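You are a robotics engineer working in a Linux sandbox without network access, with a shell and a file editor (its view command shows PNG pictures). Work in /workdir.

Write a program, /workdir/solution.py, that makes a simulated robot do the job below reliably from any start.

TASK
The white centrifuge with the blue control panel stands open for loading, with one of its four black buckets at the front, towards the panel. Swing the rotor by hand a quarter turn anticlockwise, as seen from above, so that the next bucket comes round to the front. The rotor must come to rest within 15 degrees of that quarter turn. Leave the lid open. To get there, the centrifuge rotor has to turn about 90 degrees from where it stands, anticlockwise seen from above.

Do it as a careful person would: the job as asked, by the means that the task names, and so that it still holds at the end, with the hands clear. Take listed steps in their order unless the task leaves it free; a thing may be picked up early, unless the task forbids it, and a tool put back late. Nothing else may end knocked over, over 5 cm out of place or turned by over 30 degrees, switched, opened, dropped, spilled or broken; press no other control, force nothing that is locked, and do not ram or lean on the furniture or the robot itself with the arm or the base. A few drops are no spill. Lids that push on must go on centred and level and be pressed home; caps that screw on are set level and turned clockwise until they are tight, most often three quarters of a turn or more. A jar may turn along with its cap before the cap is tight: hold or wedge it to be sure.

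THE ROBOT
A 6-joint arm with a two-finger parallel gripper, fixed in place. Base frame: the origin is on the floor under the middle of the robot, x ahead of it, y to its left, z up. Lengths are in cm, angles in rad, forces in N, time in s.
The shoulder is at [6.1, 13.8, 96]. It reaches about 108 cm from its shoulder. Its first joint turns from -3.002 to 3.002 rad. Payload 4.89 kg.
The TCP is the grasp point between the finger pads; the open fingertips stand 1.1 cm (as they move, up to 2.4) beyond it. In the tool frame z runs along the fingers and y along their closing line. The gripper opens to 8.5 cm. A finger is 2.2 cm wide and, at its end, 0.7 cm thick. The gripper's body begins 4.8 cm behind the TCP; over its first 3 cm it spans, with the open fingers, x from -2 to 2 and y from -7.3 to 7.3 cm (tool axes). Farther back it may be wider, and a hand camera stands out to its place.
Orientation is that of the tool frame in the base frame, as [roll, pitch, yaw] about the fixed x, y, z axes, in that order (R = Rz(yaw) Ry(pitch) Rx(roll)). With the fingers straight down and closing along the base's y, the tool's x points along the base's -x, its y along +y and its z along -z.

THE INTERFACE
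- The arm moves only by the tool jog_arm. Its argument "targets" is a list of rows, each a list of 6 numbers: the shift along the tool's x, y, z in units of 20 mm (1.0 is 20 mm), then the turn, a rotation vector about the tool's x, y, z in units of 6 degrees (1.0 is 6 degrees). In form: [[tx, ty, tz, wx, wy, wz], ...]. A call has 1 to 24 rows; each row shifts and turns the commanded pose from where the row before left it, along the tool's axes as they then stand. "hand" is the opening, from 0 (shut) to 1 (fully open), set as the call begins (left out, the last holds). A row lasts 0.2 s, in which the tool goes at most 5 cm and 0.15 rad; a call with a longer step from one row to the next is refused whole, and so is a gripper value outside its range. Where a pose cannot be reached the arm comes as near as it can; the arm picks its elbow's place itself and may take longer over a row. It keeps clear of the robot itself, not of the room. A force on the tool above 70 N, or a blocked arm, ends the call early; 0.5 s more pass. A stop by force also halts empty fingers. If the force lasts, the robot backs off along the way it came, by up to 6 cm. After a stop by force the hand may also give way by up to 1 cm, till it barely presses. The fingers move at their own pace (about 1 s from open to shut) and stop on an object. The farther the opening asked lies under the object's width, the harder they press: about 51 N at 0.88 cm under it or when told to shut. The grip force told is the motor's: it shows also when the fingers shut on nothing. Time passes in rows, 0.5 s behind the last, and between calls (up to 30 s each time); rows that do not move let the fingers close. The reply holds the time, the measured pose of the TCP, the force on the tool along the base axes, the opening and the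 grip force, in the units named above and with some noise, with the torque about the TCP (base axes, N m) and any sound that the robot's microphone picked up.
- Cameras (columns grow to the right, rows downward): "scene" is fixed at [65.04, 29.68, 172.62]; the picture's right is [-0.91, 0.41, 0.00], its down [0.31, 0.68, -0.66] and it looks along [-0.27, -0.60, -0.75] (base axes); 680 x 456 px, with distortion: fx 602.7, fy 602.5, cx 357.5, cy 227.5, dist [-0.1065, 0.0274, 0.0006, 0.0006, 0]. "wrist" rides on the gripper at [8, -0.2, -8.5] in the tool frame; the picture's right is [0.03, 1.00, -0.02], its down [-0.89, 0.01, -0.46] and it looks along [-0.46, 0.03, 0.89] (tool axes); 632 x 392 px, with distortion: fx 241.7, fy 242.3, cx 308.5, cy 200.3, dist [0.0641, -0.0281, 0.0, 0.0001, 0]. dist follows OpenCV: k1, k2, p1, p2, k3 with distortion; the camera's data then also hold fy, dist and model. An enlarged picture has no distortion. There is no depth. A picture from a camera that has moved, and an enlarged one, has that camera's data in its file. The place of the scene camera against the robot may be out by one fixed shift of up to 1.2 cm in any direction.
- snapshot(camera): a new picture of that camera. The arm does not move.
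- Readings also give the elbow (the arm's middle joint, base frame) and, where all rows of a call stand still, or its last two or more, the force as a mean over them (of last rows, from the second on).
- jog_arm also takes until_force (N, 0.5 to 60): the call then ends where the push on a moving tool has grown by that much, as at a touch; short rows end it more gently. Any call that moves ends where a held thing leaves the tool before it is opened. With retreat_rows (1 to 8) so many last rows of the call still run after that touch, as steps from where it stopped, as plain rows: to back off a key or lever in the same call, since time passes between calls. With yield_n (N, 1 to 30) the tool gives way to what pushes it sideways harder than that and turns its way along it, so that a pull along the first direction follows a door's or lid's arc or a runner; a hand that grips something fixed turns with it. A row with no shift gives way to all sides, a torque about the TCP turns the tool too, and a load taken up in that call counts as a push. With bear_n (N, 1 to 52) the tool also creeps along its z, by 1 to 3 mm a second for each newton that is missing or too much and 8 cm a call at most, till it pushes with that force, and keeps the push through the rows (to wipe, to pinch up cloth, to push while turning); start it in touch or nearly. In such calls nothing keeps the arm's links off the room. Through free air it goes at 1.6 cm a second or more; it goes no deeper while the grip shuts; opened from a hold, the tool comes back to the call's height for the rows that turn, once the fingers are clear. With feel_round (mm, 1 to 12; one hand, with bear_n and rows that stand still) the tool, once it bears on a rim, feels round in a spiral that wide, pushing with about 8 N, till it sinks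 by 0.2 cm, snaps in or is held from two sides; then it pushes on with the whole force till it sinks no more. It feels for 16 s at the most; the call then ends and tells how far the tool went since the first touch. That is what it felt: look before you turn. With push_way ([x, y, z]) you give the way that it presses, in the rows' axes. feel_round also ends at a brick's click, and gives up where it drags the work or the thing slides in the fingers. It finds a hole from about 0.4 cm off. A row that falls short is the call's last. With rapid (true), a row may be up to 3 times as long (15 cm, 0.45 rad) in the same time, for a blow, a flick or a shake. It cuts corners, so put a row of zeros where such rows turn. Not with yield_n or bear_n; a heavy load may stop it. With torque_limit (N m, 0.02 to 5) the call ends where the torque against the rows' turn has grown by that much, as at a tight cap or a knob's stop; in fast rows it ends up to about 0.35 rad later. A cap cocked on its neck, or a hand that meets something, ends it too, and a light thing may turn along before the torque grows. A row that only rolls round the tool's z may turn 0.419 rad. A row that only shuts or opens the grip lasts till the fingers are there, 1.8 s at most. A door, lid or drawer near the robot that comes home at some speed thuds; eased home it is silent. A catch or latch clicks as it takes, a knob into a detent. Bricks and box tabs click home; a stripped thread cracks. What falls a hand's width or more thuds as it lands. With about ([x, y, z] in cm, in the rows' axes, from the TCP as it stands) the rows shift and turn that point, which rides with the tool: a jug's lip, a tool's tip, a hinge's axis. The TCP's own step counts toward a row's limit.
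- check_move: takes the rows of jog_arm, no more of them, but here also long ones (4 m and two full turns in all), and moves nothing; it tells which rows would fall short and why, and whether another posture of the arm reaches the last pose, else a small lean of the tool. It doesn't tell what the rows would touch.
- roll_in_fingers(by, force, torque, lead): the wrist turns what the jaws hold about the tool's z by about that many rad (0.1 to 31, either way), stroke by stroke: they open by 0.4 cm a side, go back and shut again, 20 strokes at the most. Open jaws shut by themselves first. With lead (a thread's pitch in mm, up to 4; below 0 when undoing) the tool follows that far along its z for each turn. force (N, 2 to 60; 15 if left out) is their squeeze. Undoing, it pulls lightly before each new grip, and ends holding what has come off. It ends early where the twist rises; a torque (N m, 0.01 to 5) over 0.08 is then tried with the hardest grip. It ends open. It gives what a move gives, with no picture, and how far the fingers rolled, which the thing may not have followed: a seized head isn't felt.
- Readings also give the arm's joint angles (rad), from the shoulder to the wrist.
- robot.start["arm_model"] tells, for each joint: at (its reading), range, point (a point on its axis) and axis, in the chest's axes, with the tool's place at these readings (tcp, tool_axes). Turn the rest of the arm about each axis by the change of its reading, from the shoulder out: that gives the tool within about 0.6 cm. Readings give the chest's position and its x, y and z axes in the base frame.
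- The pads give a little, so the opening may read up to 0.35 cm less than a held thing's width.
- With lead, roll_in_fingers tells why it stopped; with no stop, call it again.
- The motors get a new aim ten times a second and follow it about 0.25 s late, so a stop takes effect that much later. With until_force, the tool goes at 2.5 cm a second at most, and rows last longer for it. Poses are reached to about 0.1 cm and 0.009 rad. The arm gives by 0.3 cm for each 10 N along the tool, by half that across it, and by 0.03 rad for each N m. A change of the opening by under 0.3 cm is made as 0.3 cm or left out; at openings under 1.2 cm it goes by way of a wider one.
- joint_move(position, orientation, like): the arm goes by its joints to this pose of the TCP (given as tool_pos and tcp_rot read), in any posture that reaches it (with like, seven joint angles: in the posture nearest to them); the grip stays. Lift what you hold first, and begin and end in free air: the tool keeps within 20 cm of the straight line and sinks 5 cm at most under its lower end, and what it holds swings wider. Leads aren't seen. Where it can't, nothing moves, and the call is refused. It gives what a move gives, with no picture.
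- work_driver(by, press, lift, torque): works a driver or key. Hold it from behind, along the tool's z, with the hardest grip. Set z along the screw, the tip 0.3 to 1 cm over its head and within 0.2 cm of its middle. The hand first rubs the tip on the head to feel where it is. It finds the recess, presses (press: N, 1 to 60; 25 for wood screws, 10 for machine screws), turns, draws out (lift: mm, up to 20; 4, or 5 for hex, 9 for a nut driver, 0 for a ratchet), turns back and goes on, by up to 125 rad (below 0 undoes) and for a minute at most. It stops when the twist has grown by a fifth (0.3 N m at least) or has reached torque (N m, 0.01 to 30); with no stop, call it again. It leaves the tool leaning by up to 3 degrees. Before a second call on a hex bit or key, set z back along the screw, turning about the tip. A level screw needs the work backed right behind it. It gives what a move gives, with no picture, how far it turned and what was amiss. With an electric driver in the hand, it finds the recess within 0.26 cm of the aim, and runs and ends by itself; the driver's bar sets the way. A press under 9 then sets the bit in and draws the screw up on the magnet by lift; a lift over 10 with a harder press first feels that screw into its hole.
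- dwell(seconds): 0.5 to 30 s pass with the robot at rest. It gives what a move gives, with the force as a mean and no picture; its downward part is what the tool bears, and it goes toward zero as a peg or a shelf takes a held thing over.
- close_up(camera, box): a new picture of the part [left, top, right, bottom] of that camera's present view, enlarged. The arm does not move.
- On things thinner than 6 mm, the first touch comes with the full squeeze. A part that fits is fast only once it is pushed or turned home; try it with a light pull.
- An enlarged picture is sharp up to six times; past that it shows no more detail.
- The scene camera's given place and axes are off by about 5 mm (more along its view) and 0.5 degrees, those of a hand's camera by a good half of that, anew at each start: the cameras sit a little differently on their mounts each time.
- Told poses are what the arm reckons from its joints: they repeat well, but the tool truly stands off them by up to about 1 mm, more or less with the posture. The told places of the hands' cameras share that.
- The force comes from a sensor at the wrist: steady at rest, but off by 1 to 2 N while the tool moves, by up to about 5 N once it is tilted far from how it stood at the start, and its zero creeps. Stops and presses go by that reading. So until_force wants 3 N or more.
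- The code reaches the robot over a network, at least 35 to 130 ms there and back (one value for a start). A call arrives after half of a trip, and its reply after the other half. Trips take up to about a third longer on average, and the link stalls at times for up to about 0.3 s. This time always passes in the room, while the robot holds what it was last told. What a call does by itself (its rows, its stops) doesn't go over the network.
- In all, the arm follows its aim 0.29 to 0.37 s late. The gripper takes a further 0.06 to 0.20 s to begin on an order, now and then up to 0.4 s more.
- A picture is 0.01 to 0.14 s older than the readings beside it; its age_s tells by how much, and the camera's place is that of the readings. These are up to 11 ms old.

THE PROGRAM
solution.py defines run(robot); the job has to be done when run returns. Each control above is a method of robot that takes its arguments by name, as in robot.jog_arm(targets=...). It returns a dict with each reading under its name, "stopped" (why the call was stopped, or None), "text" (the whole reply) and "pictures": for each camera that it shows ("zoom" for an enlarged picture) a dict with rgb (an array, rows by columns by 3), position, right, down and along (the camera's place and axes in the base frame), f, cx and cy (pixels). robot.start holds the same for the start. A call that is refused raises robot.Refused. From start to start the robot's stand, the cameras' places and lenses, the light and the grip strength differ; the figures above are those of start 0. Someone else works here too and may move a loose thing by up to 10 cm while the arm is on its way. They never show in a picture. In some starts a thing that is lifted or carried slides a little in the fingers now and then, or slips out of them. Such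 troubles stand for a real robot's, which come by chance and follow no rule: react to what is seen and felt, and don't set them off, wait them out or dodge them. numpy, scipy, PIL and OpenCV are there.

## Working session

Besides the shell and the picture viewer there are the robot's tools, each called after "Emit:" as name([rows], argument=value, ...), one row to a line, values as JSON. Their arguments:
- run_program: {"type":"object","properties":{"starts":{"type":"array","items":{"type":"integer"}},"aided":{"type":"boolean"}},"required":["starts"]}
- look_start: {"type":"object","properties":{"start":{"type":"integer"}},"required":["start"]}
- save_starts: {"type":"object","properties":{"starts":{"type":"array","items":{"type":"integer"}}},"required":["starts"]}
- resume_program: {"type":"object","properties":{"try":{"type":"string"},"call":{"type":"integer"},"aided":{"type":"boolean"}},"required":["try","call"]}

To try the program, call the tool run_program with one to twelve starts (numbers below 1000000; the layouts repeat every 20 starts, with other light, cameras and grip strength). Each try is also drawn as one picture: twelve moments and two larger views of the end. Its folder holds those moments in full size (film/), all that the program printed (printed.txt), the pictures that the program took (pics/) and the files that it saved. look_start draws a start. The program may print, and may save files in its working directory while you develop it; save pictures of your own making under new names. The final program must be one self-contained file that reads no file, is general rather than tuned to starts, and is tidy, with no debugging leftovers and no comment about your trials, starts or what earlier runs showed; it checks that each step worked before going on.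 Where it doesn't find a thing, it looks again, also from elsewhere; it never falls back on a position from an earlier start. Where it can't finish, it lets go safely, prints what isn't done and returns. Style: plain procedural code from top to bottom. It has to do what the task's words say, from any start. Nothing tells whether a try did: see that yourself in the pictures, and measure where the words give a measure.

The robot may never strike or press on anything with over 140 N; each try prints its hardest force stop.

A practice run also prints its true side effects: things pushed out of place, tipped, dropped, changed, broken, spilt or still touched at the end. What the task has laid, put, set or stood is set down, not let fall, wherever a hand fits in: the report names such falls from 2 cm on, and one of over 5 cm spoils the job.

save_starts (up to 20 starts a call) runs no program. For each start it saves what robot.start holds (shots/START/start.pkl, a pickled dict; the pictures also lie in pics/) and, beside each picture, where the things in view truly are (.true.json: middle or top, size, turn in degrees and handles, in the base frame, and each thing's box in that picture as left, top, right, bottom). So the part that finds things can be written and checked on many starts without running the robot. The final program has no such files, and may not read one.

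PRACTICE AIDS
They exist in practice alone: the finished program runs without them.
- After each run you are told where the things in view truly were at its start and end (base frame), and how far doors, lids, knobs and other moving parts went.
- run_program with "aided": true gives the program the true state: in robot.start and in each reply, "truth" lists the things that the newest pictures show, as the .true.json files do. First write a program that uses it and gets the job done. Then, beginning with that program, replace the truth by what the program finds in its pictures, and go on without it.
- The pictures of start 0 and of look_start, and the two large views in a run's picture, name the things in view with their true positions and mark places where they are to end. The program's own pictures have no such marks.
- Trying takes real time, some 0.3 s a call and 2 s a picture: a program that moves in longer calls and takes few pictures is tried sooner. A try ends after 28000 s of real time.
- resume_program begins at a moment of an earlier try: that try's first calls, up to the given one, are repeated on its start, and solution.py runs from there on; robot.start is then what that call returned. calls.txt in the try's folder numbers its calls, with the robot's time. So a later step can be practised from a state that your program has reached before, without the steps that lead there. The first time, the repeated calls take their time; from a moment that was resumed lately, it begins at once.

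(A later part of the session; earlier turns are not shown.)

```bash
cd /workdir && cat mk.sh && cat dev.py
```

```text
#!/bin/bash
# dev: debug lines go to a file; final: they are stripped
if [ "$1" = final ]; then grep -v '#DBG' dev.py > solution.py
else sed -E '/#DBG/ s/print\((.*)\)  #DBG/print(\1, file=open("dbg.txt","a"))/' dev.py > solution.py; fi
python3 -c "import ast;ast.parse(open('solution.py').read())"
"""Turns the centrifuge rotor a quarter turn anticlockwise by its hub."""
import cv2
import numpy as np
from scipy.ndimage import map_coordinates
from scipy.spatial.transform import Rotation

# The centrifuge's proportions in cm at scale 1; its place and scale are measured.
GASKET_RADIUS = 18.2
BUCKET_CIRCLE = 8.6  # from the rotor's axis to a bucket's
BUCKET_DEPTH = 7.8  # from the gasket down to the buckets' tops
HOLE_RADIUS = 0.97
HUB_DEPTH = 8.0  # from the gasket down to the hub's top
HUB_WIDTH = 3.5
HUB_HEIGHT = 1.3  # above the rotor's arms

# The gripper, in cm.
FULL_OPENING = 8.5
CLEAR_OPENING = 6.2  # wide of the hub, yet well inside the buckets
TIP_LENGTH = 2.4  # from the TCP to the tips of shut fingers

UP = np.array([0.0, 0.0, 1.0])
QUARTER = np.pi / 2
TOLERANCE = np.radians(6)


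class Unfinished(Exception):
    """The job cannot go on."""


def level(angle):
    """Level unit vectors at these headings."""
    return np.stack([np.cos(angle), np.sin(angle), np.zeros_like(angle)], -1)


def lens(cam):
    matrix = np.array([[cam["f"], 0, cam["cx"]], [0, cam.get("fy", cam["f"]), cam["cy"]], [0, 0, 1.0]])
    return matrix, np.array(cam.get("dist", np.zeros(5)), float)


def rays(cam, pixels):
    """Sight lines (base axes, not of unit length) through these pixels."""
    flat = cv2.undistortPoints(np.array(pixels, float).reshape(-1, 1, 2), *lens(cam)).reshape(-1, 2)
    return flat[:, :1] * cam["right"] + flat[:, 1:] * cam["down"] + cam["along"]


def project(cam, points):
    """Pixels of base-frame points; NaN for those outside the picture."""
    matrix, (k1, k2, p1, p2, k3) = lens(cam)
    offset = points - cam["position"]
    depth = np.maximum(offset @ cam["along"], 1e-3)
    x, y = offset @ cam["right"] / depth, offset @ cam["down"] / depth
    r2 = x * x + y * y
    gain = 1 + r2 * (k1 + r2 * (k2 + r2 * k3))
    u = matrix[0, 0] * (x * gain + 2 * p1 * x * y + p2 * (r2 + 2 * x * x)) + matrix[0, 2]
    v = matrix[1, 1] * (y * gain + 2 * p2 * x * y + p1 * (r2 + 2 * y * y)) + matrix[1, 2]
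    rows, columns = cam["rgb"].shape[:2]
    widest = 1.3 * (rows ** 2 + columns ** 2) / (2 * cam["f"]) ** 2
    inside = (r2 < widest) & (u >= 0) & (u <= columns - 1) & (v >= 0) & (v <= rows - 1)
    return np.where(inside[..., None], np.stack([u, v], -1), np.nan)


def log_grey(cam):
    return np.log(cv2.GaussianBlur(cam["rgb"].astype(np.float32).mean(2), (0, 0), 1.0) + 8)


def sample(cam, image, points):
    """The image's values at base-frame points; NaN outside the picture."""
    pixels = project(cam, points)
    seen = np.isfinite(pixels[..., 0])
    pixels = np.nan_to_num(pixels)
    return np.where(seen, map_coordinates(image, [pixels[..., 1], pixels[..., 0]], order=1), np.nan)


def find_gasket(cam):
    """The black gasket round the bowl, as (camera place, way from there to its middle at scale 1), or None."""
    grey = log_grey(cam)
    gx, gy = cv2.Sobel(grey, cv2.CV_32F, 1, 0), cv2.Sobel(grey, cv2.CV_32F, 0, 1)
    v, u = np.nonzero(cv2.Canny(np.int16(100 * gx), np.int16(100 * gy), 60, 120, L2gradient=True))
    if len(u) < 100:
        return None
    pixels = np.stack([u, v], 1)
    tangent = np.stack([-gy[v, u], gx[v, u]], 1) / np.hypot(gx[v, u], gy[v, u])[:, None]
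    sight, beside = rays(cam, pixels), rays(cam, pixels + tangent)
    steep = sight[:, 2] < -0.15 * np.linalg.norm(sight, axis=1)
    if steep.sum() < 100:
        return None

    # On a level plane one unit under the camera the gasket is a circle, dark inside.
    edge = sight[steep, :2] / -sight[steep, 2:]
    normal = (beside[steep, :2] / -beside[steep, 2:] - edge) @ [[0, 1], [-1, 0]]
    normal /= np.linalg.norm(normal, axis=1)[:, None]
    i, j = np.random.default_rng(0).integers(len(edge), size=(2, 60000))
    turn, chord = normal[i] - normal[j], edge[i] - edge[j]
    spread = (turn * turn).sum(1)
    radii = (turn * chord).sum(1) / np.maximum(spread, 1e-6)
    misfit = np.linalg.norm(chord - radii[:, None] * turn, axis=1)
    likely = (spread > 0.7) & (radii > 0.1) & (radii < 1.6) & (misfit < 0.04 * radii)
    middles = (edge[i] + edge[j] - radii[:, None] * (normal[i] + normal[j])) / 2

    # Unlike the rings inside the bowl, it has the even white top all round it.
    ring = GASKET_RADIUS * level(np.linspace(0, 2 * np.pi, 120, endpoint=False))
    bright = np.percentile(grey, 90)
    best, best_share = None, 0.42
    for middle, radius in zip(middles[likely][:300], radii[likely][:300]):
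        for band in (0.06, 0.03, 0.015):
            distance = np.linalg.norm(edge - middle, axis=1)
            on = (abs(distance - radius) < band * radius) & (((edge - middle) * normal).sum(1) > 0.95 * distance)
            if on.sum() < 100:
                break
            fit = np.linalg.lstsq(np.c_[2 * edge[on], np.ones(on.sum())], (edge[on] ** 2).sum(1), rcond=None)[0]
            middle, radius = fit[:2], np.sqrt(fit[2] + fit[:2] @ fit[:2])
        else:
            way = np.append(middle, -1) * GASKET_RADIUS / radius
            black, *white = (sample(cam, grey, cam["position"] + way + k * ring) for k in (0.97, 1.04, 1.08, 1.12))
            dullest = np.min(white, axis=0)
            share = np.mean((dullest > black + 0.4) & (dullest > bright - 0.9) & (np.ptp(white, axis=0) < 0.25))
            if share > best_share:
                best, best_share = (np.array(cam["position"]), way), share
    print("gasket", round(best_share, 2))  #DBG
    return best


def find_rotor(cam, bowl, scale, least):
    """The rotor's middle (x, y) and its angle modulo a quarter turn, from at least so many bucket holes, or None."""
    cell, half, reach = 0.1, 140, 25
    axis = np.arange(-half, half + 1) * cell
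    x, y = np.meshgrid(axis, axis)
    plan = sample(cam, log_grey(cam), bowl + scale * np.stack([x, y, np.full_like(x, -BUCKET_DEPTH)], -1))

    # A hole is darker than its rim on every side.
    holeness = np.zeros_like(plan)
    for way in level(np.linspace(0, 2 * np.pi, 24, endpoint=False)):
        outer, inner = (np.roll(plan, np.rint(-way[:2] * k * HOLE_RADIUS / cell).astype(int), (1, 0))
                        for k in (1.2, 0.8))
        holeness += np.tanh(np.nan_to_num(outer - inner) / 0.2) / 24

    quarters = 1j ** np.arange(4)
    widened = cv2.dilate(np.maximum(holeness, 0) ** 2, np.ones((3, 3)))
    best_score, spots = -1, None
    for radius in np.arange(0.9, 1.11, 0.025) * BUCKET_CIRCLE / cell:
        for angle in np.radians(np.arange(0, 90, 1.5)):
            arms = radius * np.exp(1j * angle) * quarters
            corners = np.rint(np.c_[arms.imag, arms.real]).astype(int) + half - reach
            score = sum(widened[v:v + 2 * reach + 1, u:u + 2 * reach + 1] for v, u in corners)
            if score.max() > best_score:
                best_score, spots = score.max(), corners + np.unravel_index(score.argmax(), score.shape)

    holes, terms = [], []
    peaks = []  #DBG
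    for (v, u), quarter in zip(spots, quarters):
        near = np.s_[v - 5:v + 6, u - 5:u + 6]
        peak = holeness[near].max()
        peaks.append(peak)  #DBG
        if peak > 0.75:
            weights = np.maximum(holeness[near] - 0.8 * peak, 0)
            holes.append(np.average(x[near] + 1j * y[near], weights=weights))
            terms.append([1, quarter])
    print("peaks", np.round(peaks, 2))  #DBG
    if len(holes) < least:
        return None
    middle, arm = np.linalg.lstsq(terms, holes, rcond=None)[0]
    print("rotor", np.round(middle, 2), round(abs(arm), 2), round(np.degrees(np.angle(arm)), 1), np.round(abs(np.dot(terms, [middle, arm]) - holes).max(), 2))  #DBG
    if abs(np.dot(terms, [middle, arm]) - holes).max() > 0.4:
        return None
    return bowl[:2] + scale * np.array([middle.real, middle.imag]), np.angle(arm)


def heading(way):
    return np.arctan2(way[1], way[0])


def picture(robot, camera):
    return robot.snapshot(camera=camera)["pictures"][camera]


def note_pose(arm, reading):
    arm["place"] = np.array(reading["tool_pos"], float)
    arm["turn"] = Rotation.from_euler("xyz", reading["tcp_rot"])


def move(robot, arm, place, yaw=None, lean=0.0, step=3.5, swing=0.13, **options):
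    """Goes straight to a place and tells whether it got there; arm keeps the commanded pose.

    yaw is the side on which the hand camera stands; lean tips the fingers from straight down the other way.
    """
    turn = arm["turn"] if yaw is None else Rotation.from_euler("xyz", [np.pi, lean, yaw])
    shift, twist = place - arm["place"], (arm["turn"].inv() * turn).as_rotvec()
    count = int(np.ceil(max(np.linalg.norm(shift) / step, np.linalg.norm(twist) / swing, 1)))
    rows = []
    for i in range(count):
        axes = arm["turn"] * Rotation.from_rotvec(twist * i / count)
        rows.append(np.r_[axes.inv().apply(shift / count) / 2, np.degrees(twist / count) / 6].tolist())
    for first in range(0, count, 24):
        reading = robot.jog_arm(targets=rows[first:first + 24], **options)
        print("  move", np.round(place, 2), reading["tool_pos"], round(np.degrees(reading["tcp_rot"][2]), 1), reading["contact_force"], reading["moment"][2], reading["grip_width"], (reading["stopped"] or "")[:18], "out of reach" in reading["text"])  #DBG
        if reading["stopped"] or "out of reach" in reading["text"]:
            note_pose(arm, reading)
            if reading["stopped"] and "until_force" not in options:
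                raise Unfinished(f"the arm met resistance ({reading['stopped']})")
            return False
    arm.update(place=np.array(place), turn=turn)
    return True


def set_opening(robot, width):
    return robot.jog_arm(targets=[[0.0] * 6] * 2, hand=float(width / FULL_OPENING))


def rise(robot, arm, height):
    """Goes straight up to at least this height and tells whether it got there."""
    gap = height - arm["place"][2]
    return gap < 0.2 or move(robot, arm, arm["place"] + gap * UP, step=2.5)


def let_go(robot, arm):
    """Frees the hub and lifts the hand out of the bowl."""
    if arm["place"][2] < arm["clear"] - 1:
        set_opening(robot, CLEAR_OPENING)
        if not rise(robot, arm, arm["clear"]):
            raise Unfinished("the hand could not leave the bowl")


def search_bowl(robot, arm):
    """A first sighting of the gasket; if the start shows none, the raised hand looks about."""
    sighting = find_gasket(robot.start["pictures"]["scene"])
    if sighting:
        return sighting
    rise(robot, arm, arm["place"][2] + 10)
    post = arm["place"]
    for aside in (0.0, 1.4, -1.4):
        gaze = heading(post) + aside
        move(robot, arm, post + 8 * level(gaze) + 2 * UP, gaze + np.pi, lean=0.4)
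        sighting = find_gasket(picture(robot, "wrist")) or find_gasket(picture(robot, "scene"))
        move(robot, arm, post, heading(-post))
        if sighting:
            return sighting
    raise Unfinished("no open centrifuge bowl is in sight; its lid may be shut")


def locate_bowl(robot, arm, sightings):
    """The middle of the bowl's mouth and the centrifuge's scale, from two views that agree."""
    for back, aside, height in ((12, 0, 14), (19, 9, 18), (12, -7, 14), (24, 0, 20), (6, 6, 15)):
        old_place, old_way = sightings[-1]
        guess = old_place + old_way
        yaw = heading(-guess)
        post = guess + back * level(yaw) + aside * level(yaw - QUARTER) + height * UP

        # The hand rises before it crosses; beside the robot's own mast it has to edge away first.
        for _ in range(7):
            if rise(robot, arm, post[2] - 3):
                break
            move(robot, arm, arm["place"] + 5 * level(heading(post - arm["place"])), until_force=10)
        else:
            raise Unfinished("the hand could not rise above the centrifuge")
        move(robot, arm, post, yaw, hand=1.0)

        sighting = find_gasket(picture(robot, "wrist")) or find_gasket(picture(robot, "scene"))
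        if not sighting:
            continue
        sightings.append(sighting)
        place, way = sighting
        baseline, parallax = old_place - place, way - old_way
        if np.linalg.norm(baseline) < 8:
            continue
        scale = baseline @ parallax / (parallax @ parallax)
        print("bowl", np.round(place + scale * way, 2), round(scale, 3), round(np.linalg.norm(baseline - scale * parallax), 2))  #DBG
        if 0.8 < scale < 1.2 and np.linalg.norm(baseline - scale * parallax) < 1 + 0.04 * np.linalg.norm(baseline):
            return place + scale * way, scale
    raise Unfinished("no two views of the bowl agreed")


def look_at_rotor(robot, rotor, least):
    """Brings the rotor's turn up to date from a new picture; gives its middle (x, y), or None if it is not seen."""
    seen = find_rotor(picture(robot, "wrist"), rotor["mouth"], rotor["scale"], least)
    if not seen:
        return None
    middle, angle = seen
    surplus = angle - rotor.setdefault("zero", angle) - rotor["turned"]
    rotor["turned"] += (surplus + QUARTER / 2) % QUARTER - QUARTER / 2
    return middle


def centre_on_rotor(robot, arm, rotor):
    """Finds the rotor's axis from two looks a quarter turn apart, which cancels the hand camera's offset."""
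    middles = []
    for side in (QUARTER / 2, -QUARTER / 2):
        if not move(robot, arm, np.append(rotor["mouth"][:2], arm["clear"]), heading(-rotor["mouth"]) + side):
            return False
        middle = look_at_rotor(robot, rotor, 3)
        if middle is None:
            return False
        middles.append(complex(*middle))
    axis = (middles[0] - 1j * middles[1]) / (1 - 1j)
    rotor["mouth"][:2] = axis.real, axis.imag
    print("axis", np.round(rotor["mouth"], 2), round(abs(middles[0] - middles[1]), 2))  #DBG
    return abs(middles[0] - middles[1]) < 2.5


def grip_hub(robot, arm, rotor):
    """Feels the hub's top with shut fingers, then takes the hub above the arms; tells whether it is held."""
    scale = rotor["scale"]
    touch = rotor["mouth"] + (TIP_LENGTH - HUB_DEPTH * scale) * UP
    set_opening(robot, 0)
    if not move(robot, arm, touch + 4 * UP, step=1, until_force=8):
        return False
    if move(robot, arm, touch - 3 * UP, step=0.3, until_force=4):
        return False
    print("touch", round(arm["place"][2] - touch[2], 2))  #DBG
    rotor["mouth"][2] += arm["place"][2] - touch[2]
    touch[2] = arm["place"][2]

    move(robot, arm, touch + 0.7 * UP)
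    set_opening(robot, CLEAR_OPENING)
    if not move(robot, arm, touch - 0.75 * HUB_HEIGHT * scale * UP, step=0.4, until_force=6):
        return False
    reading = set_opening(robot, HUB_WIDTH * scale - 0.4)
    print("grip", reading["grip_width"], round(HUB_WIDTH * scale, 2), reading["finger_force"], reading["contact_force"])  #DBG
    return reading["finger_force"] > 8 and abs(reading["grip_width"] - HUB_WIDTH * scale) < 0.7


def turn_hub(robot, arm, rotor):
    """Rolls the wrist in strokes short enough that a picture after each tells how far the rotor followed."""
    yaw = heading(arm["turn"].apply([1, 0, 0]))
    for _ in range(4):
        stroke = np.clip(QUARTER - rotor["turned"], -0.56, 0.56)
        if abs(stroke) < TOLERANCE / 2:
            return
        yaw += stroke
        if not move(robot, arm, arm["place"], yaw, swing=0.07, torque_limit=0.8):
            raise Unfinished("the wrist could not turn any farther")
        rotor["turned"] += stroke
        if look_at_rotor(robot, rotor, 2) is None:
            return


def run(robot):
    arm, rotor = {"clear": 0.0}, {"turned": 0.0}
    note_pose(arm, robot.start)
    try:
        sightings = [search_bowl(robot, arm)]
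        for _ in range(4):
            rotor["mouth"], rotor["scale"] = locate_bowl(robot, arm, sightings)
            arm["clear"] = rotor["mouth"][2] + 6
            if not centre_on_rotor(robot, arm, rotor):
                continue
            if abs(rotor["turned"] - QUARTER) > TOLERANCE and grip_hub(robot, arm, rotor):
                turn_hub(robot, arm, rotor)
            let_go(robot, arm)
            if look_at_rotor(robot, rotor, 3) is not None and abs(rotor["turned"] - QUARTER) <= TOLERANCE:
                break
        else:
            raise Unfinished("a quarter turn could not be made and confirmed")
        move(robot, arm, arm["place"] + 14 * level(heading(-rotor["mouth"])) + 8 * UP)
        print(f"Done: the rotor stands {np.degrees(rotor['turned']):.0f} degrees farther anticlockwise.")
    except (Unfinished, robot.Refused) as reason:
        print(f"Not done: {reason}. The rotor has turned {np.degrees(rotor['turned']):.0f} of 90 degrees.")
        try:
            let_go(robot, arm)
        except (Unfinished, robot.Refused) as trouble:
            print(f"The hand is not clear: {trouble}.")
```

```bash
cd /workdir && ./mk.sh && ls
```

```text
base2.txt
base_aid.txt
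dev.py
geo.py
lsheet.py
lst.py
mk.sh
pics
runs
sheet.py
shots
solution.py
start0
t1.py
t2.py
t3.py
t4.py
v1.py
vis.py
```

Emit:
run_program(starts=[0,1,2,3,4,5,8,9])

```text
start 0: the program ran to its end; ended at 40 s after 24 calls; force stops 0; side effects: none; picture: runs/017_start0/film.png
truly, at the start (base frame, cm): centrifuge rotor middle [58.4, -31.4, 105.9], turned to -0.0 degrees (shut 0.0, open 360.0); centrifuge time dial middle [49.3, -1.6, 108.2], turned to 0.0 degrees (shut 0.0, open 120.0); centrifuge start key middle [30.6, -21.1, 107.9], slid to -0.0 (shut 0.0, open 0.3); centrifuge stop key middle [26.9, -24.8, 107.9], slid to -0.0 (shut 0.0, open 0.3)
truly, at the end (base frame, cm): centrifuge rotor middle [58.4, -31.4, 105.9], turned to 90.1 degrees (shut 0.0, open 360.0); centrifuge middle [55.2, -28.2, 106.4], turned -135.0 degrees; centrifuge start key middle [30.6, -21.1, 107.9], slid to -0.0 (shut 0.0, open 0.3); centrifuge stop key middle [26.9, -24.8, 107.9], slid to -0.0 (shut 0.0, open 0.3); centrifuge time dial middle [49.3, -1.6, 108.2], turned to 0.0 degrees (shut 0.0, open 120.0); centrifuge lid middle [74.1, -47.0, 139.7], turned to 88.0 degrees (shut 0.0, open 88.0)
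truly, parts that move: centrifuge rotor turns from 0 (shut) to 360 (open) degrees: -0 at the start, -0 to 90.1 on the way, 90.1 at the end; centrifuge time dial turns from 0 (shut) to 120 (open) degrees: 0 at the start, 0 to 0 on the way, 0 at the end; centrifuge start key slides from 0 (shut) to 3 (open) mm: -0 at the start, -0 to -0 on the way, -0 at the end; centrifuge stop key slides from 0 (shut) to 3 (open) mm: -0 at the start, -0 to -0 on the way, -0 at the end; centrifuge lid turns from 0 (shut) to 88 (open) degrees: 88 at the start, 88 to 88 on the way, 88 at the end
Done: the rotor stands 90 degrees farther anticlockwise.

start 1: the program ran to its end; ended at 39 s after 23 calls; force stops 0; side effects: none; picture: runs/017_start1/film.png
truly, at the start (base frame, cm): centrifuge rotor middle [61.6, -28.6, 96.7], turned to -0.0 degrees (shut 0.0, open 360.0); centrifuge stop key middle [32.7, -23.6, 98.5], slid to -0.0 (shut 0.0, open 0.2); water bath heat dial middle [18.9, -53.6, 92.3], turned to -0.0 degrees (shut 0.0, open 170.0); centrifuge start key middle [36.0, -20.1, 98.5], slid to -0.0 (shut 0.0, open 0.2); water bath power switch middle [15.7, -57.2, 92.0], turned to -11.0 degrees (shut -11.0, open 11.0); water bath middle [33.3, -62.9, 94.2], turned -133.0 degrees; tube cap middle [-1.5, -60.0, 97.6], turned -133.0 degrees; centrifuge middle [58.6, -25.8, 97.1], turned -133.0 degrees; tube cap middle [-1.2, -65.3, 97.6], turned -133.0 degrees; sample tube middle [-1.5, -60.0, 92.5], turned -133.0 degrees
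truly, at the end (base frame, cm): centrifuge rotor middle [61.6, -28.6, 96.7], turned to 90.4 degrees (shut 0.0, open 360.0); centrifuge start key middle [36.0, -20.1, 98.5], slid to -0.0 (shut 0.0, open 0.2); centrifuge middle [58.6, -25.8, 97.1], turned -133.0 degrees; centrifuge stop key middle [32.7, -23.6, 98.5], slid to -0.0 (shut 0.0, open 0.2); centrifuge time dial middle [52.4, -1.7, 98.8], turned to 0.0 degrees (shut 0.0, open 120.0); centrifuge lid middle [76.5, -42.3, 127.5], turned to 88.0 degrees (shut 0.0, open 88.0)
truly, parts that move: centrifuge rotor turns from 0 (shut) to 360 (open) degrees: -0 at the start, -0 to 90.4 on the way, 90.4 at the end; centrifuge stop key slides from 0 (shut) to 2 (open) mm: -0 at the start, -0 to -0 on the way, -0 at the end; water bath heat dial turns from 0 (shut) to 170 (open) degrees: -0 at the start, -0 to -0 on the way, -0 at the end; centrifuge start key slides from 0 (shut) to 2 (open) mm: -0 at the start, -0 to -0 on the way, -0 at the end; water bath power switch turns from -11 (shut) to 11 (open) degrees: -11 at the start, -11 to -11 on the way, -11 at the end; centrifuge lid turns from 0 (shut) to 88 (open) degrees: 88 at the start, 88 to 88 on the way, 88 at the end; centrifuge time dial turns from 0 (shut) to 120 (open) degrees: 0 at the start, 0 to 0 on the way, 0 at the end
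Done: the rotor stands 90 degrees farther anticlockwise.

start 2: the program ran to its end; ended at 41 s after 24 calls; force stops 0; side effects: none; picture: runs/017_start2/film.png
truly, at the start (base frame, cm): centrifuge rotor middle [50.7, -48.8, 105.8], turned to -0.0 degrees (shut 0.0, open 360.0); centrifuge time dial middle [41.6, -19.1, 108.1], turned to 0.0 degrees (shut 0.0, open 120.0)
truly, at the end (base frame, cm): centrifuge rotor middle [50.7, -48.8, 105.8], turned to 90.1 degrees (shut 0.0, open 360.0); centrifuge middle [47.5, -45.6, 106.3], turned -135.0 degrees; centrifuge start key middle [23.0, -38.5, 107.8], slid to -0.0 (shut 0.0, open 0.3); centrifuge time dial middle [41.6, -19.1, 108.1], turned to 0.0 degrees (shut 0.0, open 120.0); centrifuge lid middle [66.5, -64.3, 139.5], turned to 88.0 degrees (shut 0.0, open 88.0)
truly, parts that move: centrifuge rotor turns from 0 (shut) to 360 (open) degrees: -0 at the start, -0 to 90.1 on the way, 90.1 at the end; centrifuge time dial turns from 0 (shut) to 120 (open) degrees: 0 at the start, 0 to 0 on the way, 0 at the end; centrifuge start key slides from 0 (shut) to 3 (open) mm: -0 at the start, -0 to -0 on the way, -0 at the end; centrifuge lid turns from 0 (shut) to 88 (open) degrees: 88 at the start, 88 to 88 on the way, 88 at the end; centrifuge stop key slides from 0 (shut) to 3 (open) mm: -0 at the start, -0 to -0 on the way, -0 at the end
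Done: the rotor stands 90 degrees farther anticlockwise.

start 3: the program ran to its end; ended at 40 s after 24 calls; force stops 0; side effects: none; picture: runs/017_start3/film.png
truly, at the start (base frame, cm): centrifuge rotor middle [54.9, -40.8, 105.7], turned to -0.0 degrees (shut 0.0, open 360.0); centrifuge time dial middle [49.3, -10.5, 108.0], turned to 0.0 degrees (shut 0.0, open 120.0); centrifuge start key middle [28.8, -27.6, 107.7], slid to -0.0 (shut 0.0, open 0.3); centrifuge middle [52.2, -37.3, 106.2], turned -141.0 degrees
truly, at the end (base frame, cm): centrifuge rotor middle [54.9, -40.8, 105.7], turned to 90.6 degrees (shut 0.0, open 360.0); centrifuge middle [52.2, -37.3, 106.2], turned -141.0 degrees; centrifuge start key middle [28.8, -27.6, 107.7], slid to -0.0 (shut 0.0, open 0.3); centrifuge stop key middle [24.7, -30.9, 107.7], slid to -0.0 (shut 0.0, open 0.3); centrifuge time dial middle [49.3, -10.5, 108.0], turned to 0.0 degrees (shut 0.0, open 120.0); centrifuge lid middle [68.7, -57.9, 139.1], turned to 88.0 degrees (shut 0.0, open 88.0)
truly, parts that move: centrifuge rotor turns from 0 (shut) to 360 (open) degrees: -0 at the start, -0 to 90.6 on the way, 90.6 at the end; centrifuge time dial turns from 0 (shut) to 120 (open) degrees: 0 at the start, 0 to 0 on the way, 0 at the end; centrifuge start key slides from 0 (shut) to 3 (open) mm: -0 at the start, -0 to -0 on the way, -0 at the end; centrifuge lid turns from 0 (shut) to 88 (open) degrees: 88 at the start, 88 to 88 on the way, 88 at the end; centrifuge stop key slides from 0 (shut) to 3 (open) mm: -0 at the start, -0 to -0 on the way, -0 at the end
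Done: the rotor stands 90 degrees farther anticlockwise.

start 4: the program ran to its end; ended at 38 s after 24 calls; force stops 0; side effects: none; picture: runs/017_start4/film.png
truly, at the start (base frame, cm): centrifuge rotor middle [58.4, -26.9, 96.3], turned to -0.0 degrees (shut 0.0, open 360.0); centrifuge time dial middle [49.1, 0.1, 98.4], turned to 0.0 degrees (shut 0.0, open 120.0); centrifuge middle [55.4, -24.1, 96.7], turned -133.0 degrees; centrifuge start key middle [32.7, -18.4, 98.1], slid to -0.0 (shut 0.0, open 0.2)
truly, at the end (base frame, cm): centrifuge rotor middle [58.4, -26.9, 96.3], turned to 90.2 degrees (shut 0.0, open 360.0); centrifuge start key middle [32.7, -18.4, 98.1], slid to -0.0 (shut 0.0, open 0.2); centrifuge middle [55.4, -24.1, 96.7], turned -133.0 degrees; centrifuge stop key middle [29.4, -21.9, 98.1], slid to -0.0 (shut 0.0, open 0.2); centrifuge time dial middle [49.1, 0.1, 98.4], turned to 0.0 degrees (shut 0.0, open 120.0); centrifuge lid middle [73.3, -40.7, 127.2], turned to 88.0 degrees (shut 0.0, open 88.0)
truly, parts that move: centrifuge rotor turns from 0 (shut) to 360 (open) degrees: -0 at the start, -0 to 90.2 on the way, 90.2 at the end; centrifuge time dial turns from 0 (shut) to 120 (open) degrees: 0 at the start, 0 to 0 on the way, 0 at the end; centrifuge start key slides from 0 (shut) to 2 (open) mm: -0 at the start, -0 to -0 on the way, -0 at the end; centrifuge stop key slides from 0 (shut) to 2 (open) mm: -0 at the start, -0 to -0 on the way, -0 at the end; centrifuge lid turns from 0 (shut) to 88 (open) degrees: 88 at the start, 88 to 88 on the way, 88 at the end
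Done: the rotor stands 90 degrees farther anticlockwise.

start 5: the program ran to its end; ended at 40 s after 24 calls; force stops 0; side effects: none; picture: runs/017_start5/film.png
truly, at the start (base frame, cm): centrifuge rotor middle [64.9, -28.2, 96.0], turned to -0.0 degrees (shut 0.0, open 360.0); centrifuge time dial middle [53.8, -2.4, 98.0], turned to 0.0 degrees (shut 0.0, open 120.0); centrifuge middle [61.8, -25.7, 96.4], turned -128.0 degrees; centrifuge start key middle [39.1, -21.7, 97.7], slid to -0.0 (shut 0.0, open 0.2); centrifuge stop key middle [36.1, -25.5, 97.7], slid to -0.0 (shut 0.0, open 0.2); centrifuge lid middle [80.6, -40.7, 126.4], turned to 88.0 degrees (shut 0.0, open 88.0)
truly, at the end (base frame, cm): centrifuge rotor middle [64.9, -28.2, 96.0], turned to 90.4 degrees (shut 0.0, open 360.0); centrifuge start key middle [39.1, -21.7, 97.7], slid to -0.0 (shut 0.0, open 0.2); centrifuge middle [61.8, -25.7, 96.4], turned -128.0 degrees; centrifuge stop key middle [36.1, -25.5, 97.7], slid to -0.0 (shut 0.0, open 0.2); centrifuge time dial middle [53.8, -2.4, 98.0], turned to 0.0 degrees (shut 0.0, open 120.0); centrifuge lid middle [80.6, -40.7, 126.4], turned to 88.0 degrees (shut 0.0, open 88.0)
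truly, parts that move: centrifuge rotor turns from 0 (shut) to 360 (open) degrees: -0 at the start, -0 to 90.4 on the way, 90.4 at the end; centrifuge time dial turns from 0 (shut) to 120 (open) degrees: 0 at the start, 0 to 0 on the way, 0 at the end; centrifuge start key slides from 0 (shut) to 2 (open) mm: -0 at the start, -0 to -0 on the way, -0 at the end; centrifuge stop key slides from 0 (shut) to 2 (open) mm: -0 at the start, -0 to -0 on the way, -0 at the end; centrifuge lid turns from 0 (shut) to 88 (open) degrees: 88 at the start, 88 to 88 on the way, 88 at the end
Done: the rotor stands 90 degrees farther anticlockwise.

start 8: the program ran to its end; ended at 45 s after 26 calls; force stops 0; side effects: none; picture: runs/017_start8/film.png
truly, at the start (base frame, cm): centrifuge rotor middle [58.4, -32.6, 106.0], turned to -0.0 degrees (shut 0.0, open 360.0); centrifuge stop key middle [26.7, -27.6, 108.0], slid to -0.0 (shut 0.0, open 0.3); water bath heat dial middle [12.1, -60.6, 101.2], turned to -0.0 degrees (shut 0.0, open 170.0); centrifuge start key middle [30.2, -23.7, 108.0], slid to -0.0 (shut 0.0, open 0.3); water bath power switch middle [8.7, -64.6, 100.9], turned to -11.0 degrees (shut -11.0, open 11.0); water bath middle [27.9, -70.5, 103.3], turned -132.0 degrees; centrifuge middle [55.0, -29.6, 106.5], turned -132.0 degrees
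truly, at the end (base frame, cm): centrifuge rotor middle [58.4, -32.6, 106.0], turned to 90.7 degrees (shut 0.0, open 360.0); centrifuge middle [55.0, -29.6, 106.5], turned -132.0 degrees; centrifuge start key middle [30.2, -23.7, 108.0], slid to -0.0 (shut 0.0, open 0.3); centrifuge stop key middle [26.7, -27.6, 108.0], slid to -0.0 (shut 0.0, open 0.3); centrifuge time dial middle [47.8, -3.3, 108.3], turned to 0.0 degrees (shut 0.0, open 120.0); centrifuge lid middle [74.9, -47.4, 139.7], turned to 88.0 degrees (shut 0.0, open 88.0)
truly, parts that move: centrifuge rotor turns from 0 (shut) to 360 (open) degrees: -0 at the start, -0 to 90.7 on the way, 90.7 at the end; centrifuge stop key slides from 0 (shut) to 3 (open) mm: -0 at the start, -0 to -0 on the way, -0 at the end; water bath heat dial turns from 0 (shut) to 170 (open) degrees: -0 at the start, -0 to -0 on the way, -0 at the end; centrifuge start key slides from 0 (shut) to 3 (open) mm: -0 at the start, -0 to -0 on the way, -0 at the end; water bath power switch turns from -11 (shut) to 11 (open) degrees: -11 at the start, -11 to -11 on the way, -11 at the end; centrifuge lid turns from 0 (shut) to 88 (open) degrees: 88 at the start, 88 to 88 on the way, 88 at the end; centrifuge time dial turns from 0 (shut) to 120 (open) degrees: 0 at the start, 0 to 0 on the way, 0 at the end
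Done: the rotor stands 91 degrees farther anticlockwise.

start 9: the program ran to its end; ended at 36 s after 23 calls; force stops 0; side effects: none; picture: runs/017_start9/film.png
truly, at the start (base frame, cm): centrifuge rotor middle [55.5, -37.8, 95.6], turned to -0.0 degrees (shut 0.0, open 360.0); centrifuge time dial middle [50.0, -10.3, 97.7], turned to 0.0 degrees (shut 0.0, open 120.0); centrifuge start key middle [31.6, -26.1, 97.4], slid to -0.0 (shut 0.0, open 0.2); centrifuge middle [53.0, -34.7, 96.0], turned -140.0 degrees; centrifuge stop key middle [28.0, -29.2, 97.4], slid to -0.0 (shut 0.0, open 0.2)
truly, at the end (base frame, cm): centrifuge rotor middle [55.5, -37.8, 95.6], turned to 90.3 degrees (shut 0.0, open 360.0); centrifuge start key middle [31.6, -26.1, 97.4], slid to -0.0 (shut 0.0, open 0.2); centrifuge middle [53.0, -34.7, 96.0], turned -140.0 degrees; centrifuge stop key middle [28.0, -29.2, 97.4], slid to -0.0 (shut 0.0, open 0.2); centrifuge time dial middle [50.0, -10.3, 97.7], turned to 0.0 degrees (shut 0.0, open 120.0); centrifuge lid middle [68.3, -53.1, 126.0], turned to 88.0 degrees (shut 0.0, open 88.0)
truly, parts that move: centrifuge rotor turns from 0 (shut) to 360 (open) degrees: -0 at the start, -0 to 90.3 on the way, 90.3 at the end; centrifuge time dial turns from 0 (shut) to 120 (open) degrees: 0 at the start, 0 to 0 on the way, 0 at the end; centrifuge start key slides from 0 (shut) to 2 (open) mm: -0 at the start, -0 to -0 on the way, -0 at the end; centrifuge stop key slides from 0 (shut) to 2 (open) mm: -0 at the start, -0 to -0 on the way, -0 at the end; centrifuge lid turns from 0 (shut) to 88 (open) degrees: 88 at the start, 88 to 88 on the way, 88 at the end
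Done: the rotor stands 90 degrees farther anticlockwise.
```

```bash
cd /workdir && for s in 0 1 2 3 4 5 8 9; do echo == $s; grep -v move runs/017_start$s/dbg.txt | tr '\n' '|'; echo; done; cat runs/017_start8/dbg.txt | grep move
```

```text
== 0
gasket 0.96|gasket 0.7|bowl [ 58.37 -31.19 117.88] 1.045 1.24|peaks [0.99 1.   1.   1.  ]|rotor (0.07+0.02j) 8.61 45.6 0.01|peaks [1. 1. 1. 1.]|rotor (0.25-0.26j) 8.62 45.6 0.02|axis [ 58.39 -31.41 117.88] 0.35|touch -0.23|grip 3.76 3.66 25.3 [-2.6, -2.5, 0.6]|peaks [1.   1.   0.36 0.36]|rotor (0.42+0.02j) 8.81 78.0 0.0|peaks [0.33 1.   1.   0.19]|rotor (0.33+0.27j) 8.82 20.3 0.0|peaks [0.36 1.   1.   0.37]|rotor (0.23+0.38j) 8.84 45.5 0.0|peaks [0.99 1.   1.   1.  ]|rotor (0.11+0.25j) 8.69 45.7 0.03|
== 1
gasket 0.86|gasket 0.72|bowl [ 61.64 -28.3  107.64] 0.96 1.24|peaks [1. 1. 1. 1.]|rotor (-0.12-0.1j) 8.68 47.4 0.01|peaks [1. 1. 1. 1.]|rotor (0.2-0.28j) 8.69 47.5 0.02|axis [ 61.59 -28.64 107.64] 0.36|touch -0.23|grip 3.43 3.36 18.1 [1.9, 2.5, -0.2]|peaks [1.   1.   0.55 0.35]|rotor (0.54+0.02j) 9.06 79.7 0.0|peaks [0.31 1.   1.   0.51]|rotor (0.45+0.25j) 9.06 21.5 0.0|peaks [0.3  1.   1.   0.32]|rotor (0.31+0.45j) 9.06 47.7 0.0|peaks [1. 1. 1. 1.]|rotor (0.02+0.27j) 8.77 47.8 0.01|
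== 2
gasket 0.78|gasket 0.77|bowl [ 51.09 -48.96 116.91] 1.055 1.89|peaks [1. 1. 1. 1.]|rotor (-0.1+0.43j) 8.75 45.7 0.02|peaks [1. 1. 1. 1.]|rotor (-0.14-0.11j) 8.76 45.7 0.03|axis [ 50.68 -48.77 116.91] 0.57|touch 0.71|grip 3.8 3.69 25.2 [-0.1, 0.6, 1.6]|peaks [1.   0.83 0.43 0.52]|rotor (2.1-0.07j) 8.47 90.5 0.0|peaks [0.1  1.   1.   0.31]|rotor (0.16+0.24j) 8.44 19.9 0.0|peaks [0.1  1.   1.   0.14]|rotor (0.01+0.29j) 8.43 45.9 0.0|peaks [0.97 1.   1.   0.93]|rotor (0.04+0.26j) 8.42 45.8 0.06|
== 3
gasket 0.77|gasket 0.75|bowl [ 55.22 -41.1  117.53] 1.06 0.43|peaks [1. 1. 1. 1.]|rotor (0.02+0.16j) 8.75 38.9 0.03|peaks [1. 1. 1. 1.]|rotor (-0.36+0.03j) 8.75 38.9 0.03|axis [ 54.97 -40.8  117.53] 0.42|touch 0.04|grip 3.71 3.71 19.4 [3.3, 0.4, 0.1]|peaks [1.   1.   0.57 0.21]|rotor (0.22-0.57j) 9.17 71.0 0.0|peaks [0.25 1.   1.   0.55]|rotor (0.42-0.41j) 9.14 13.0 0.0|peaks [0.12 1.   1.   0.37]|rotor (0.58-0.14j) 9.19 39.3 0.0|peaks [1. 1. 1. 1.]|rotor (0.21-0.15j) 8.75 39.4 0.03|
== 4
gasket 0.97|gasket 0.78|bowl [ 58.79 -27.19 106.67] 0.971 2.36|peaks [1. 1. 1. 1.]|rotor (0.09+0.49j) 8.72 47.4 0.02|peaks [1. 1. 1. 1.]|rotor (-0.27-0.21j) 8.74 47.4 0.03|axis [ 58.37 -26.89 106.67] 0.76|touch 0.46|grip 3.48 3.4 39.9 [-0.9, -2.1, -0.1]|peaks [1.   1.   0.57 0.28]|rotor (0.38-0.22j) 8.61 79.9 0.0|peaks [0.24 1.   1.   0.51]|rotor (0.44+0.01j) 8.6 21.8 0.0|peaks [0.06 1.   1.   0.42]|rotor (0.44+0.2j) 8.63 47.6 0.0|peaks [1. 1. 1. 1.]|rotor (0.38+0.12j) 8.55 47.6 0.02|
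== 5
gasket 0.9|gasket 0.72|bowl [ 65.24 -27.97 106.62] 0.945 1.3|peaks [1. 1. 1. 1.]|rotor (-0.15+0.19j) 8.63 51.7 0.01|peaks [1. 1. 1. 1.]|rotor (0.14-0.41j) 8.64 51.7 0.02|axis [ 64.95 -28.21 106.62] 0.63|touch -0.14|grip 3.4 3.31 23.1 [2.9, -2.1, -0.2]|peaks [1.   1.   0.51 0.4 ]|rotor (0.61+0.03j) 8.81 83.9 0.0|peaks [0.25 1.   1.   0.49]|rotor (0.5+0.34j) 8.8 26.2 0.0|peaks [0.18 1.   1.   0.31]|rotor (0.31+0.53j) 8.8 52.1 0.0|peaks [1. 1. 1. 1.]|rotor (0.21+0.46j) 8.68 52.1 0.02|
== 8
gasket 0.68|gasket 0.73|bowl [ 58.53 -32.39 118.15] 1.057 0.18|peaks [1. 1. 1. 1.]|rotor (-0.22+0.09j) 8.67 47.8 0.03|peaks [1. 1. 1. 1.]|rotor (0.03-0.18j) 8.68 47.9 0.02|axis [ 58.28 -32.56 118.15] 0.38|touch -0.33|grip 3.72 3.7 43.4 [4.7, -1.4, 1.1]|peaks [0.78 1.   0.48 0.4 ]|rotor (0.51-0.2j) 9.19 80.3 0.0|peaks [0.11 0.79 1.   0.39]|rotor (0.55+0.02j) 9.19 22.3 0.0|peaks [0.45 0.76 1.   0.45]|rotor (-0.79-1.01j) 7.4 48.5 0.0|peaks [1. 1. 1. 1.]|rotor (0.14+0.28j) 8.79 48.5 0.01|
== 9
gasket 0.95|gasket 0.75|bowl [ 56.76 -37.91 105.62] 0.971 1.23|peaks [0.99 1.   1.   1.  ]|rotor (-0.46+0.88j) 8.73 40.1 0.02|peaks [1. 1. 1. 1.]|rotor (-0.57-0.74j) 8.73 40.1 0.04|axis [ 55.47 -37.79 105.62] 1.57|touch 0.8|grip 3.39 3.4 19.4 [2.9, -0.4, -0.2]|peaks [1.   1.   0.55 0.33]|rotor (0.94-0.12j) 8.45 72.5 0.0|peaks [0.41 1.   1.   0.5 ]|rotor (0.88+0.39j) 8.46 14.4 0.0|peaks [0.19 1.   1.   0.44]|rotor (0.65+0.71j) 8.46 40.3 0.0|peaks [0.99 1.   1.   1.  ]|rotor (0.66+0.71j) 8.41 40.4 0.04|
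  move [ 16.38 -44.52 131.79] [16.38, -44.53, 130.24] -179.9 [0.1, -0.1, -0.5] 0.01 8.52  True
  move [ 20.69 -41.99 130.24] [20.76, -42.0, 130.24] -179.9 [-0.3, -0.1, -0.2] 0.05 8.52  False
  move [ 20.69 -41.99 131.79] [20.74, -41.97, 131.82] -179.9 [0.3, -0.2, -0.4] 0.02 8.52  False
  move [ 44.81 -27.81 134.79] [44.88, -27.81, 134.78] 148.0 [-0.1, 0.2, -0.3] 0.04 8.52  False
  move [ 58.53 -32.39 124.15] [58.57, -32.47, 124.14] -163.8 [0.5, 0.4, 0.0] 0.03 8.52  False
  move [ 58.53 -32.39 124.15] [58.53, -32.47, 124.18] 105.9 [0.2, -0.2, -0.1] 0.05 8.52  False
  move [ 58.28 -32.56 116.1 ] [58.28, -32.62, 116.11] 106.0 [0.3, 0.2, 0.3] 0.05 0.0  False
  move [ 58.28 -32.56 109.1 ] [58.34, -32.57, 111.77] 106.0 [0.5, -0.2, 0.9] 0.06 0.0 stopped in row 18: False
  move [ 58.28 -32.56 112.47] [58.23, -32.64, 112.5] 106.0 [0.1, -0.3, -0.7] 0.02 0.0  False
  move [ 58.28 -32.56 110.74] [58.25, -32.62, 110.73] 106.0 [-0.2, -0.1, 0.3] 0.07 6.15  False
  move [ 58.28 -32.56 110.74] [58.37, -32.57, 110.73] 138.0 [2.2, 0.6, 0.6] 0.04 3.72  False
  move [ 58.28 -32.56 110.74] [58.37, -32.56, 110.72] 170.3 [3.6, 0.8, -0.4] 0.01 3.72  False
  move [ 58.28 -32.56 110.74] [58.36, -32.56, 110.72] -164.3 [3.7, 0.8, 1.2] 0.05 3.72  False
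  move [ 58.28 -32.56 124.15] [58.15, -32.63, 124.15] -164.3 [0.2, -0.2, -0.8] 0.03 6.21  False
  move [ 46.06 -25.74 132.15] [45.96, -25.8, 132.1] -164.3 [0.5, -0.5, -0.2] 0.05 6.21  False
```

View /workdir/runs/017_start8/film.png

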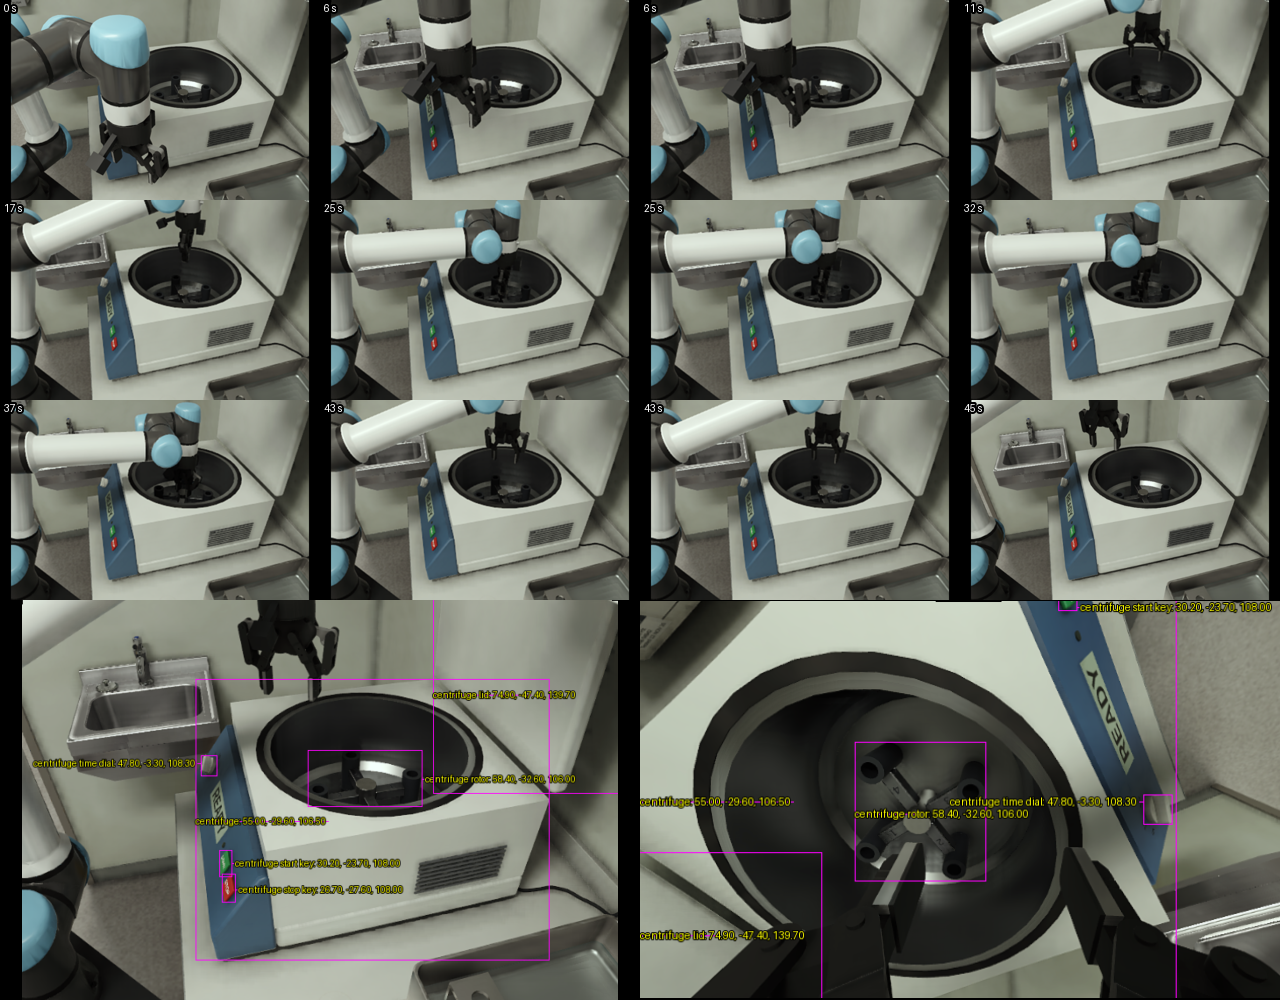

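```bash
cd /workdir && ls runs/017_start2/pics runs/017_start8/pics && cat runs/017_start2/calls.txt | cut -c1-100; cat geo.py | head -40
```

```text
runs/017_start2/pics:
000_scene.json
000_scene.png
000_wrist.json
000_wrist.png
003_wrist.json
003_wrist.png
006_wrist.json
006_wrist.png
008_wrist.json
008_wrist.png
020_wrist.json
020_wrist.png
023_wrist.json
023_wrist.png
025_wrist.json
025_wrist.png
029_wrist.json
029_wrist.png

runs/017_start8/pics:
000_scene.json
000_scene.png
000_wrist.json
000_wrist.png
006_wrist.json
006_wrist.png
009_wrist.json
009_wrist.png
011_wrist.json
011_wrist.png
023_wrist.json
023_wrist.png
026_wrist.json
026_wrist.png
028_wrist.json
028_wrist.png
032_wrist.json
032_wrist.png
1 1.7 s jog_arm
2 4.9 s jog_arm
3 5.0 s snapshot
4 7.7 s jog_arm
5 7.8 s snapshot
6 11.2 s jog_arm
7 11.4 s snapshot
8 13.8 s jog_arm
9 17.8 s jog_arm
10 21.3 s jog_arm
11 22.3 s jog_arm
12 24.3 s jog_arm
13 26.1 s jog_arm
14 27.9 s jog_arm
15 30.5 s jog_arm
16 30.6 s snapshot
17 33.1 s jog_arm
18 33.2 s snapshot
19 35.4 s jog_arm
20 35.5 s snapshot
21 37.2 s jog_arm
22 39.0 s jog_arm
23 39.1 s snapshot
24 41.0 s jog_arm
import pickle,numpy as np,cv2,json
def project(cam,P):
    d=np.asarray(P,float)-cam['position']
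    z=d@cam['along']; x=d@cam['right']/z; y=d@cam['down']/z
    k1,k2,p1,p2,k3=cam.get('dist',np.zeros(5))
    r2=x*x+y*y; g=1+r2*(k1+r2*(k2+r2*k3))
    u=x*g+2*p1*x*y+p2*(r2+2*x*x); v=y*g+p1*(r2+2*y*y)+2*p2*x*y
    return np.stack([cam['f']*u+cam['cx'],cam.get('fy',cam['f'])*v+cam['cy']],-1)
def ray(cam,uv):
    K=np.array([[cam['f'],0,cam['cx']],[0,cam.get('fy',cam['f']),cam['cy']],[0,0,1]])
    n=cv2.undistortPoints(np.array(uv,float).reshape(-1,1,2),K,np.array(cam.get('dist',np.zeros(5)),float)).reshape(-1,2)
    return n[:,:1]*cam['right']+n[:,1:]*cam['down']+cam['along']
def tri(obs):
    A=0;b=0
    for cam,uv in obs:
        d=ray(cam,uv)[0]; d/=np.linalg.norm(d); M=np.eye(3)-np.outer(d,d); A=A+M; b=b+M@cam['position']
    return np.linalg.solve(A,b)
def rect(cam,c,half,res):
    g=np.arange(-half,half+1e-6,res); X,Y=np.meshgrid(g,-g)
    uv=project(cam,np.stack([X+c[0],Y+c[1],X*0+c[2]],-1)).astype(np.float32)
    return cv2.remap(cam['rgb'],uv[...,0],uv[...,1],cv2.INTER_LINEAR)
def truth(i):
    T={}
    for c in ['scene','wrist']:
        for t in json.load(open(f'shots/{i}/pics/000_{c}.true.json'))['things']: T[t['name']]=t
    return T
```

```bash
cd /workdir && python3 -c "
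import cv2,numpy as np
fs=['runs/017_start2/pics/020_wrist.png','runs/017_start2/pics/023_wrist.png','runs/017_start8/pics/023_wrist.png','runs/017_start8/pics/028_wrist.png']
I=[cv2.imread(f) for f in fs]
I=[(255*(i/255.)**0.55).astype(np.uint8) for i in I]
cv2.imwrite('pics/midturn.png',np.vstack([np.hstack(I[:2]),np.hstack(I[2:])]))
"; cat runs/017_start2/pics/020_wrist.json
```

```text
{"position": [46.34, -41.8, 119.19], "right": [0.8497, 0.5273, 0.0005], "down": [0.4845, -0.781, 0.3941], "along": [0.2082, -0.3346, -0.9191], "f": 253.3, "cx": 306.8, "cy": 193.8, "fy": 253.1, "dist": [0.0482, -0.004, 0.0009, -0.0008, 0], "model": "radial", "age_s": 0.028}
```

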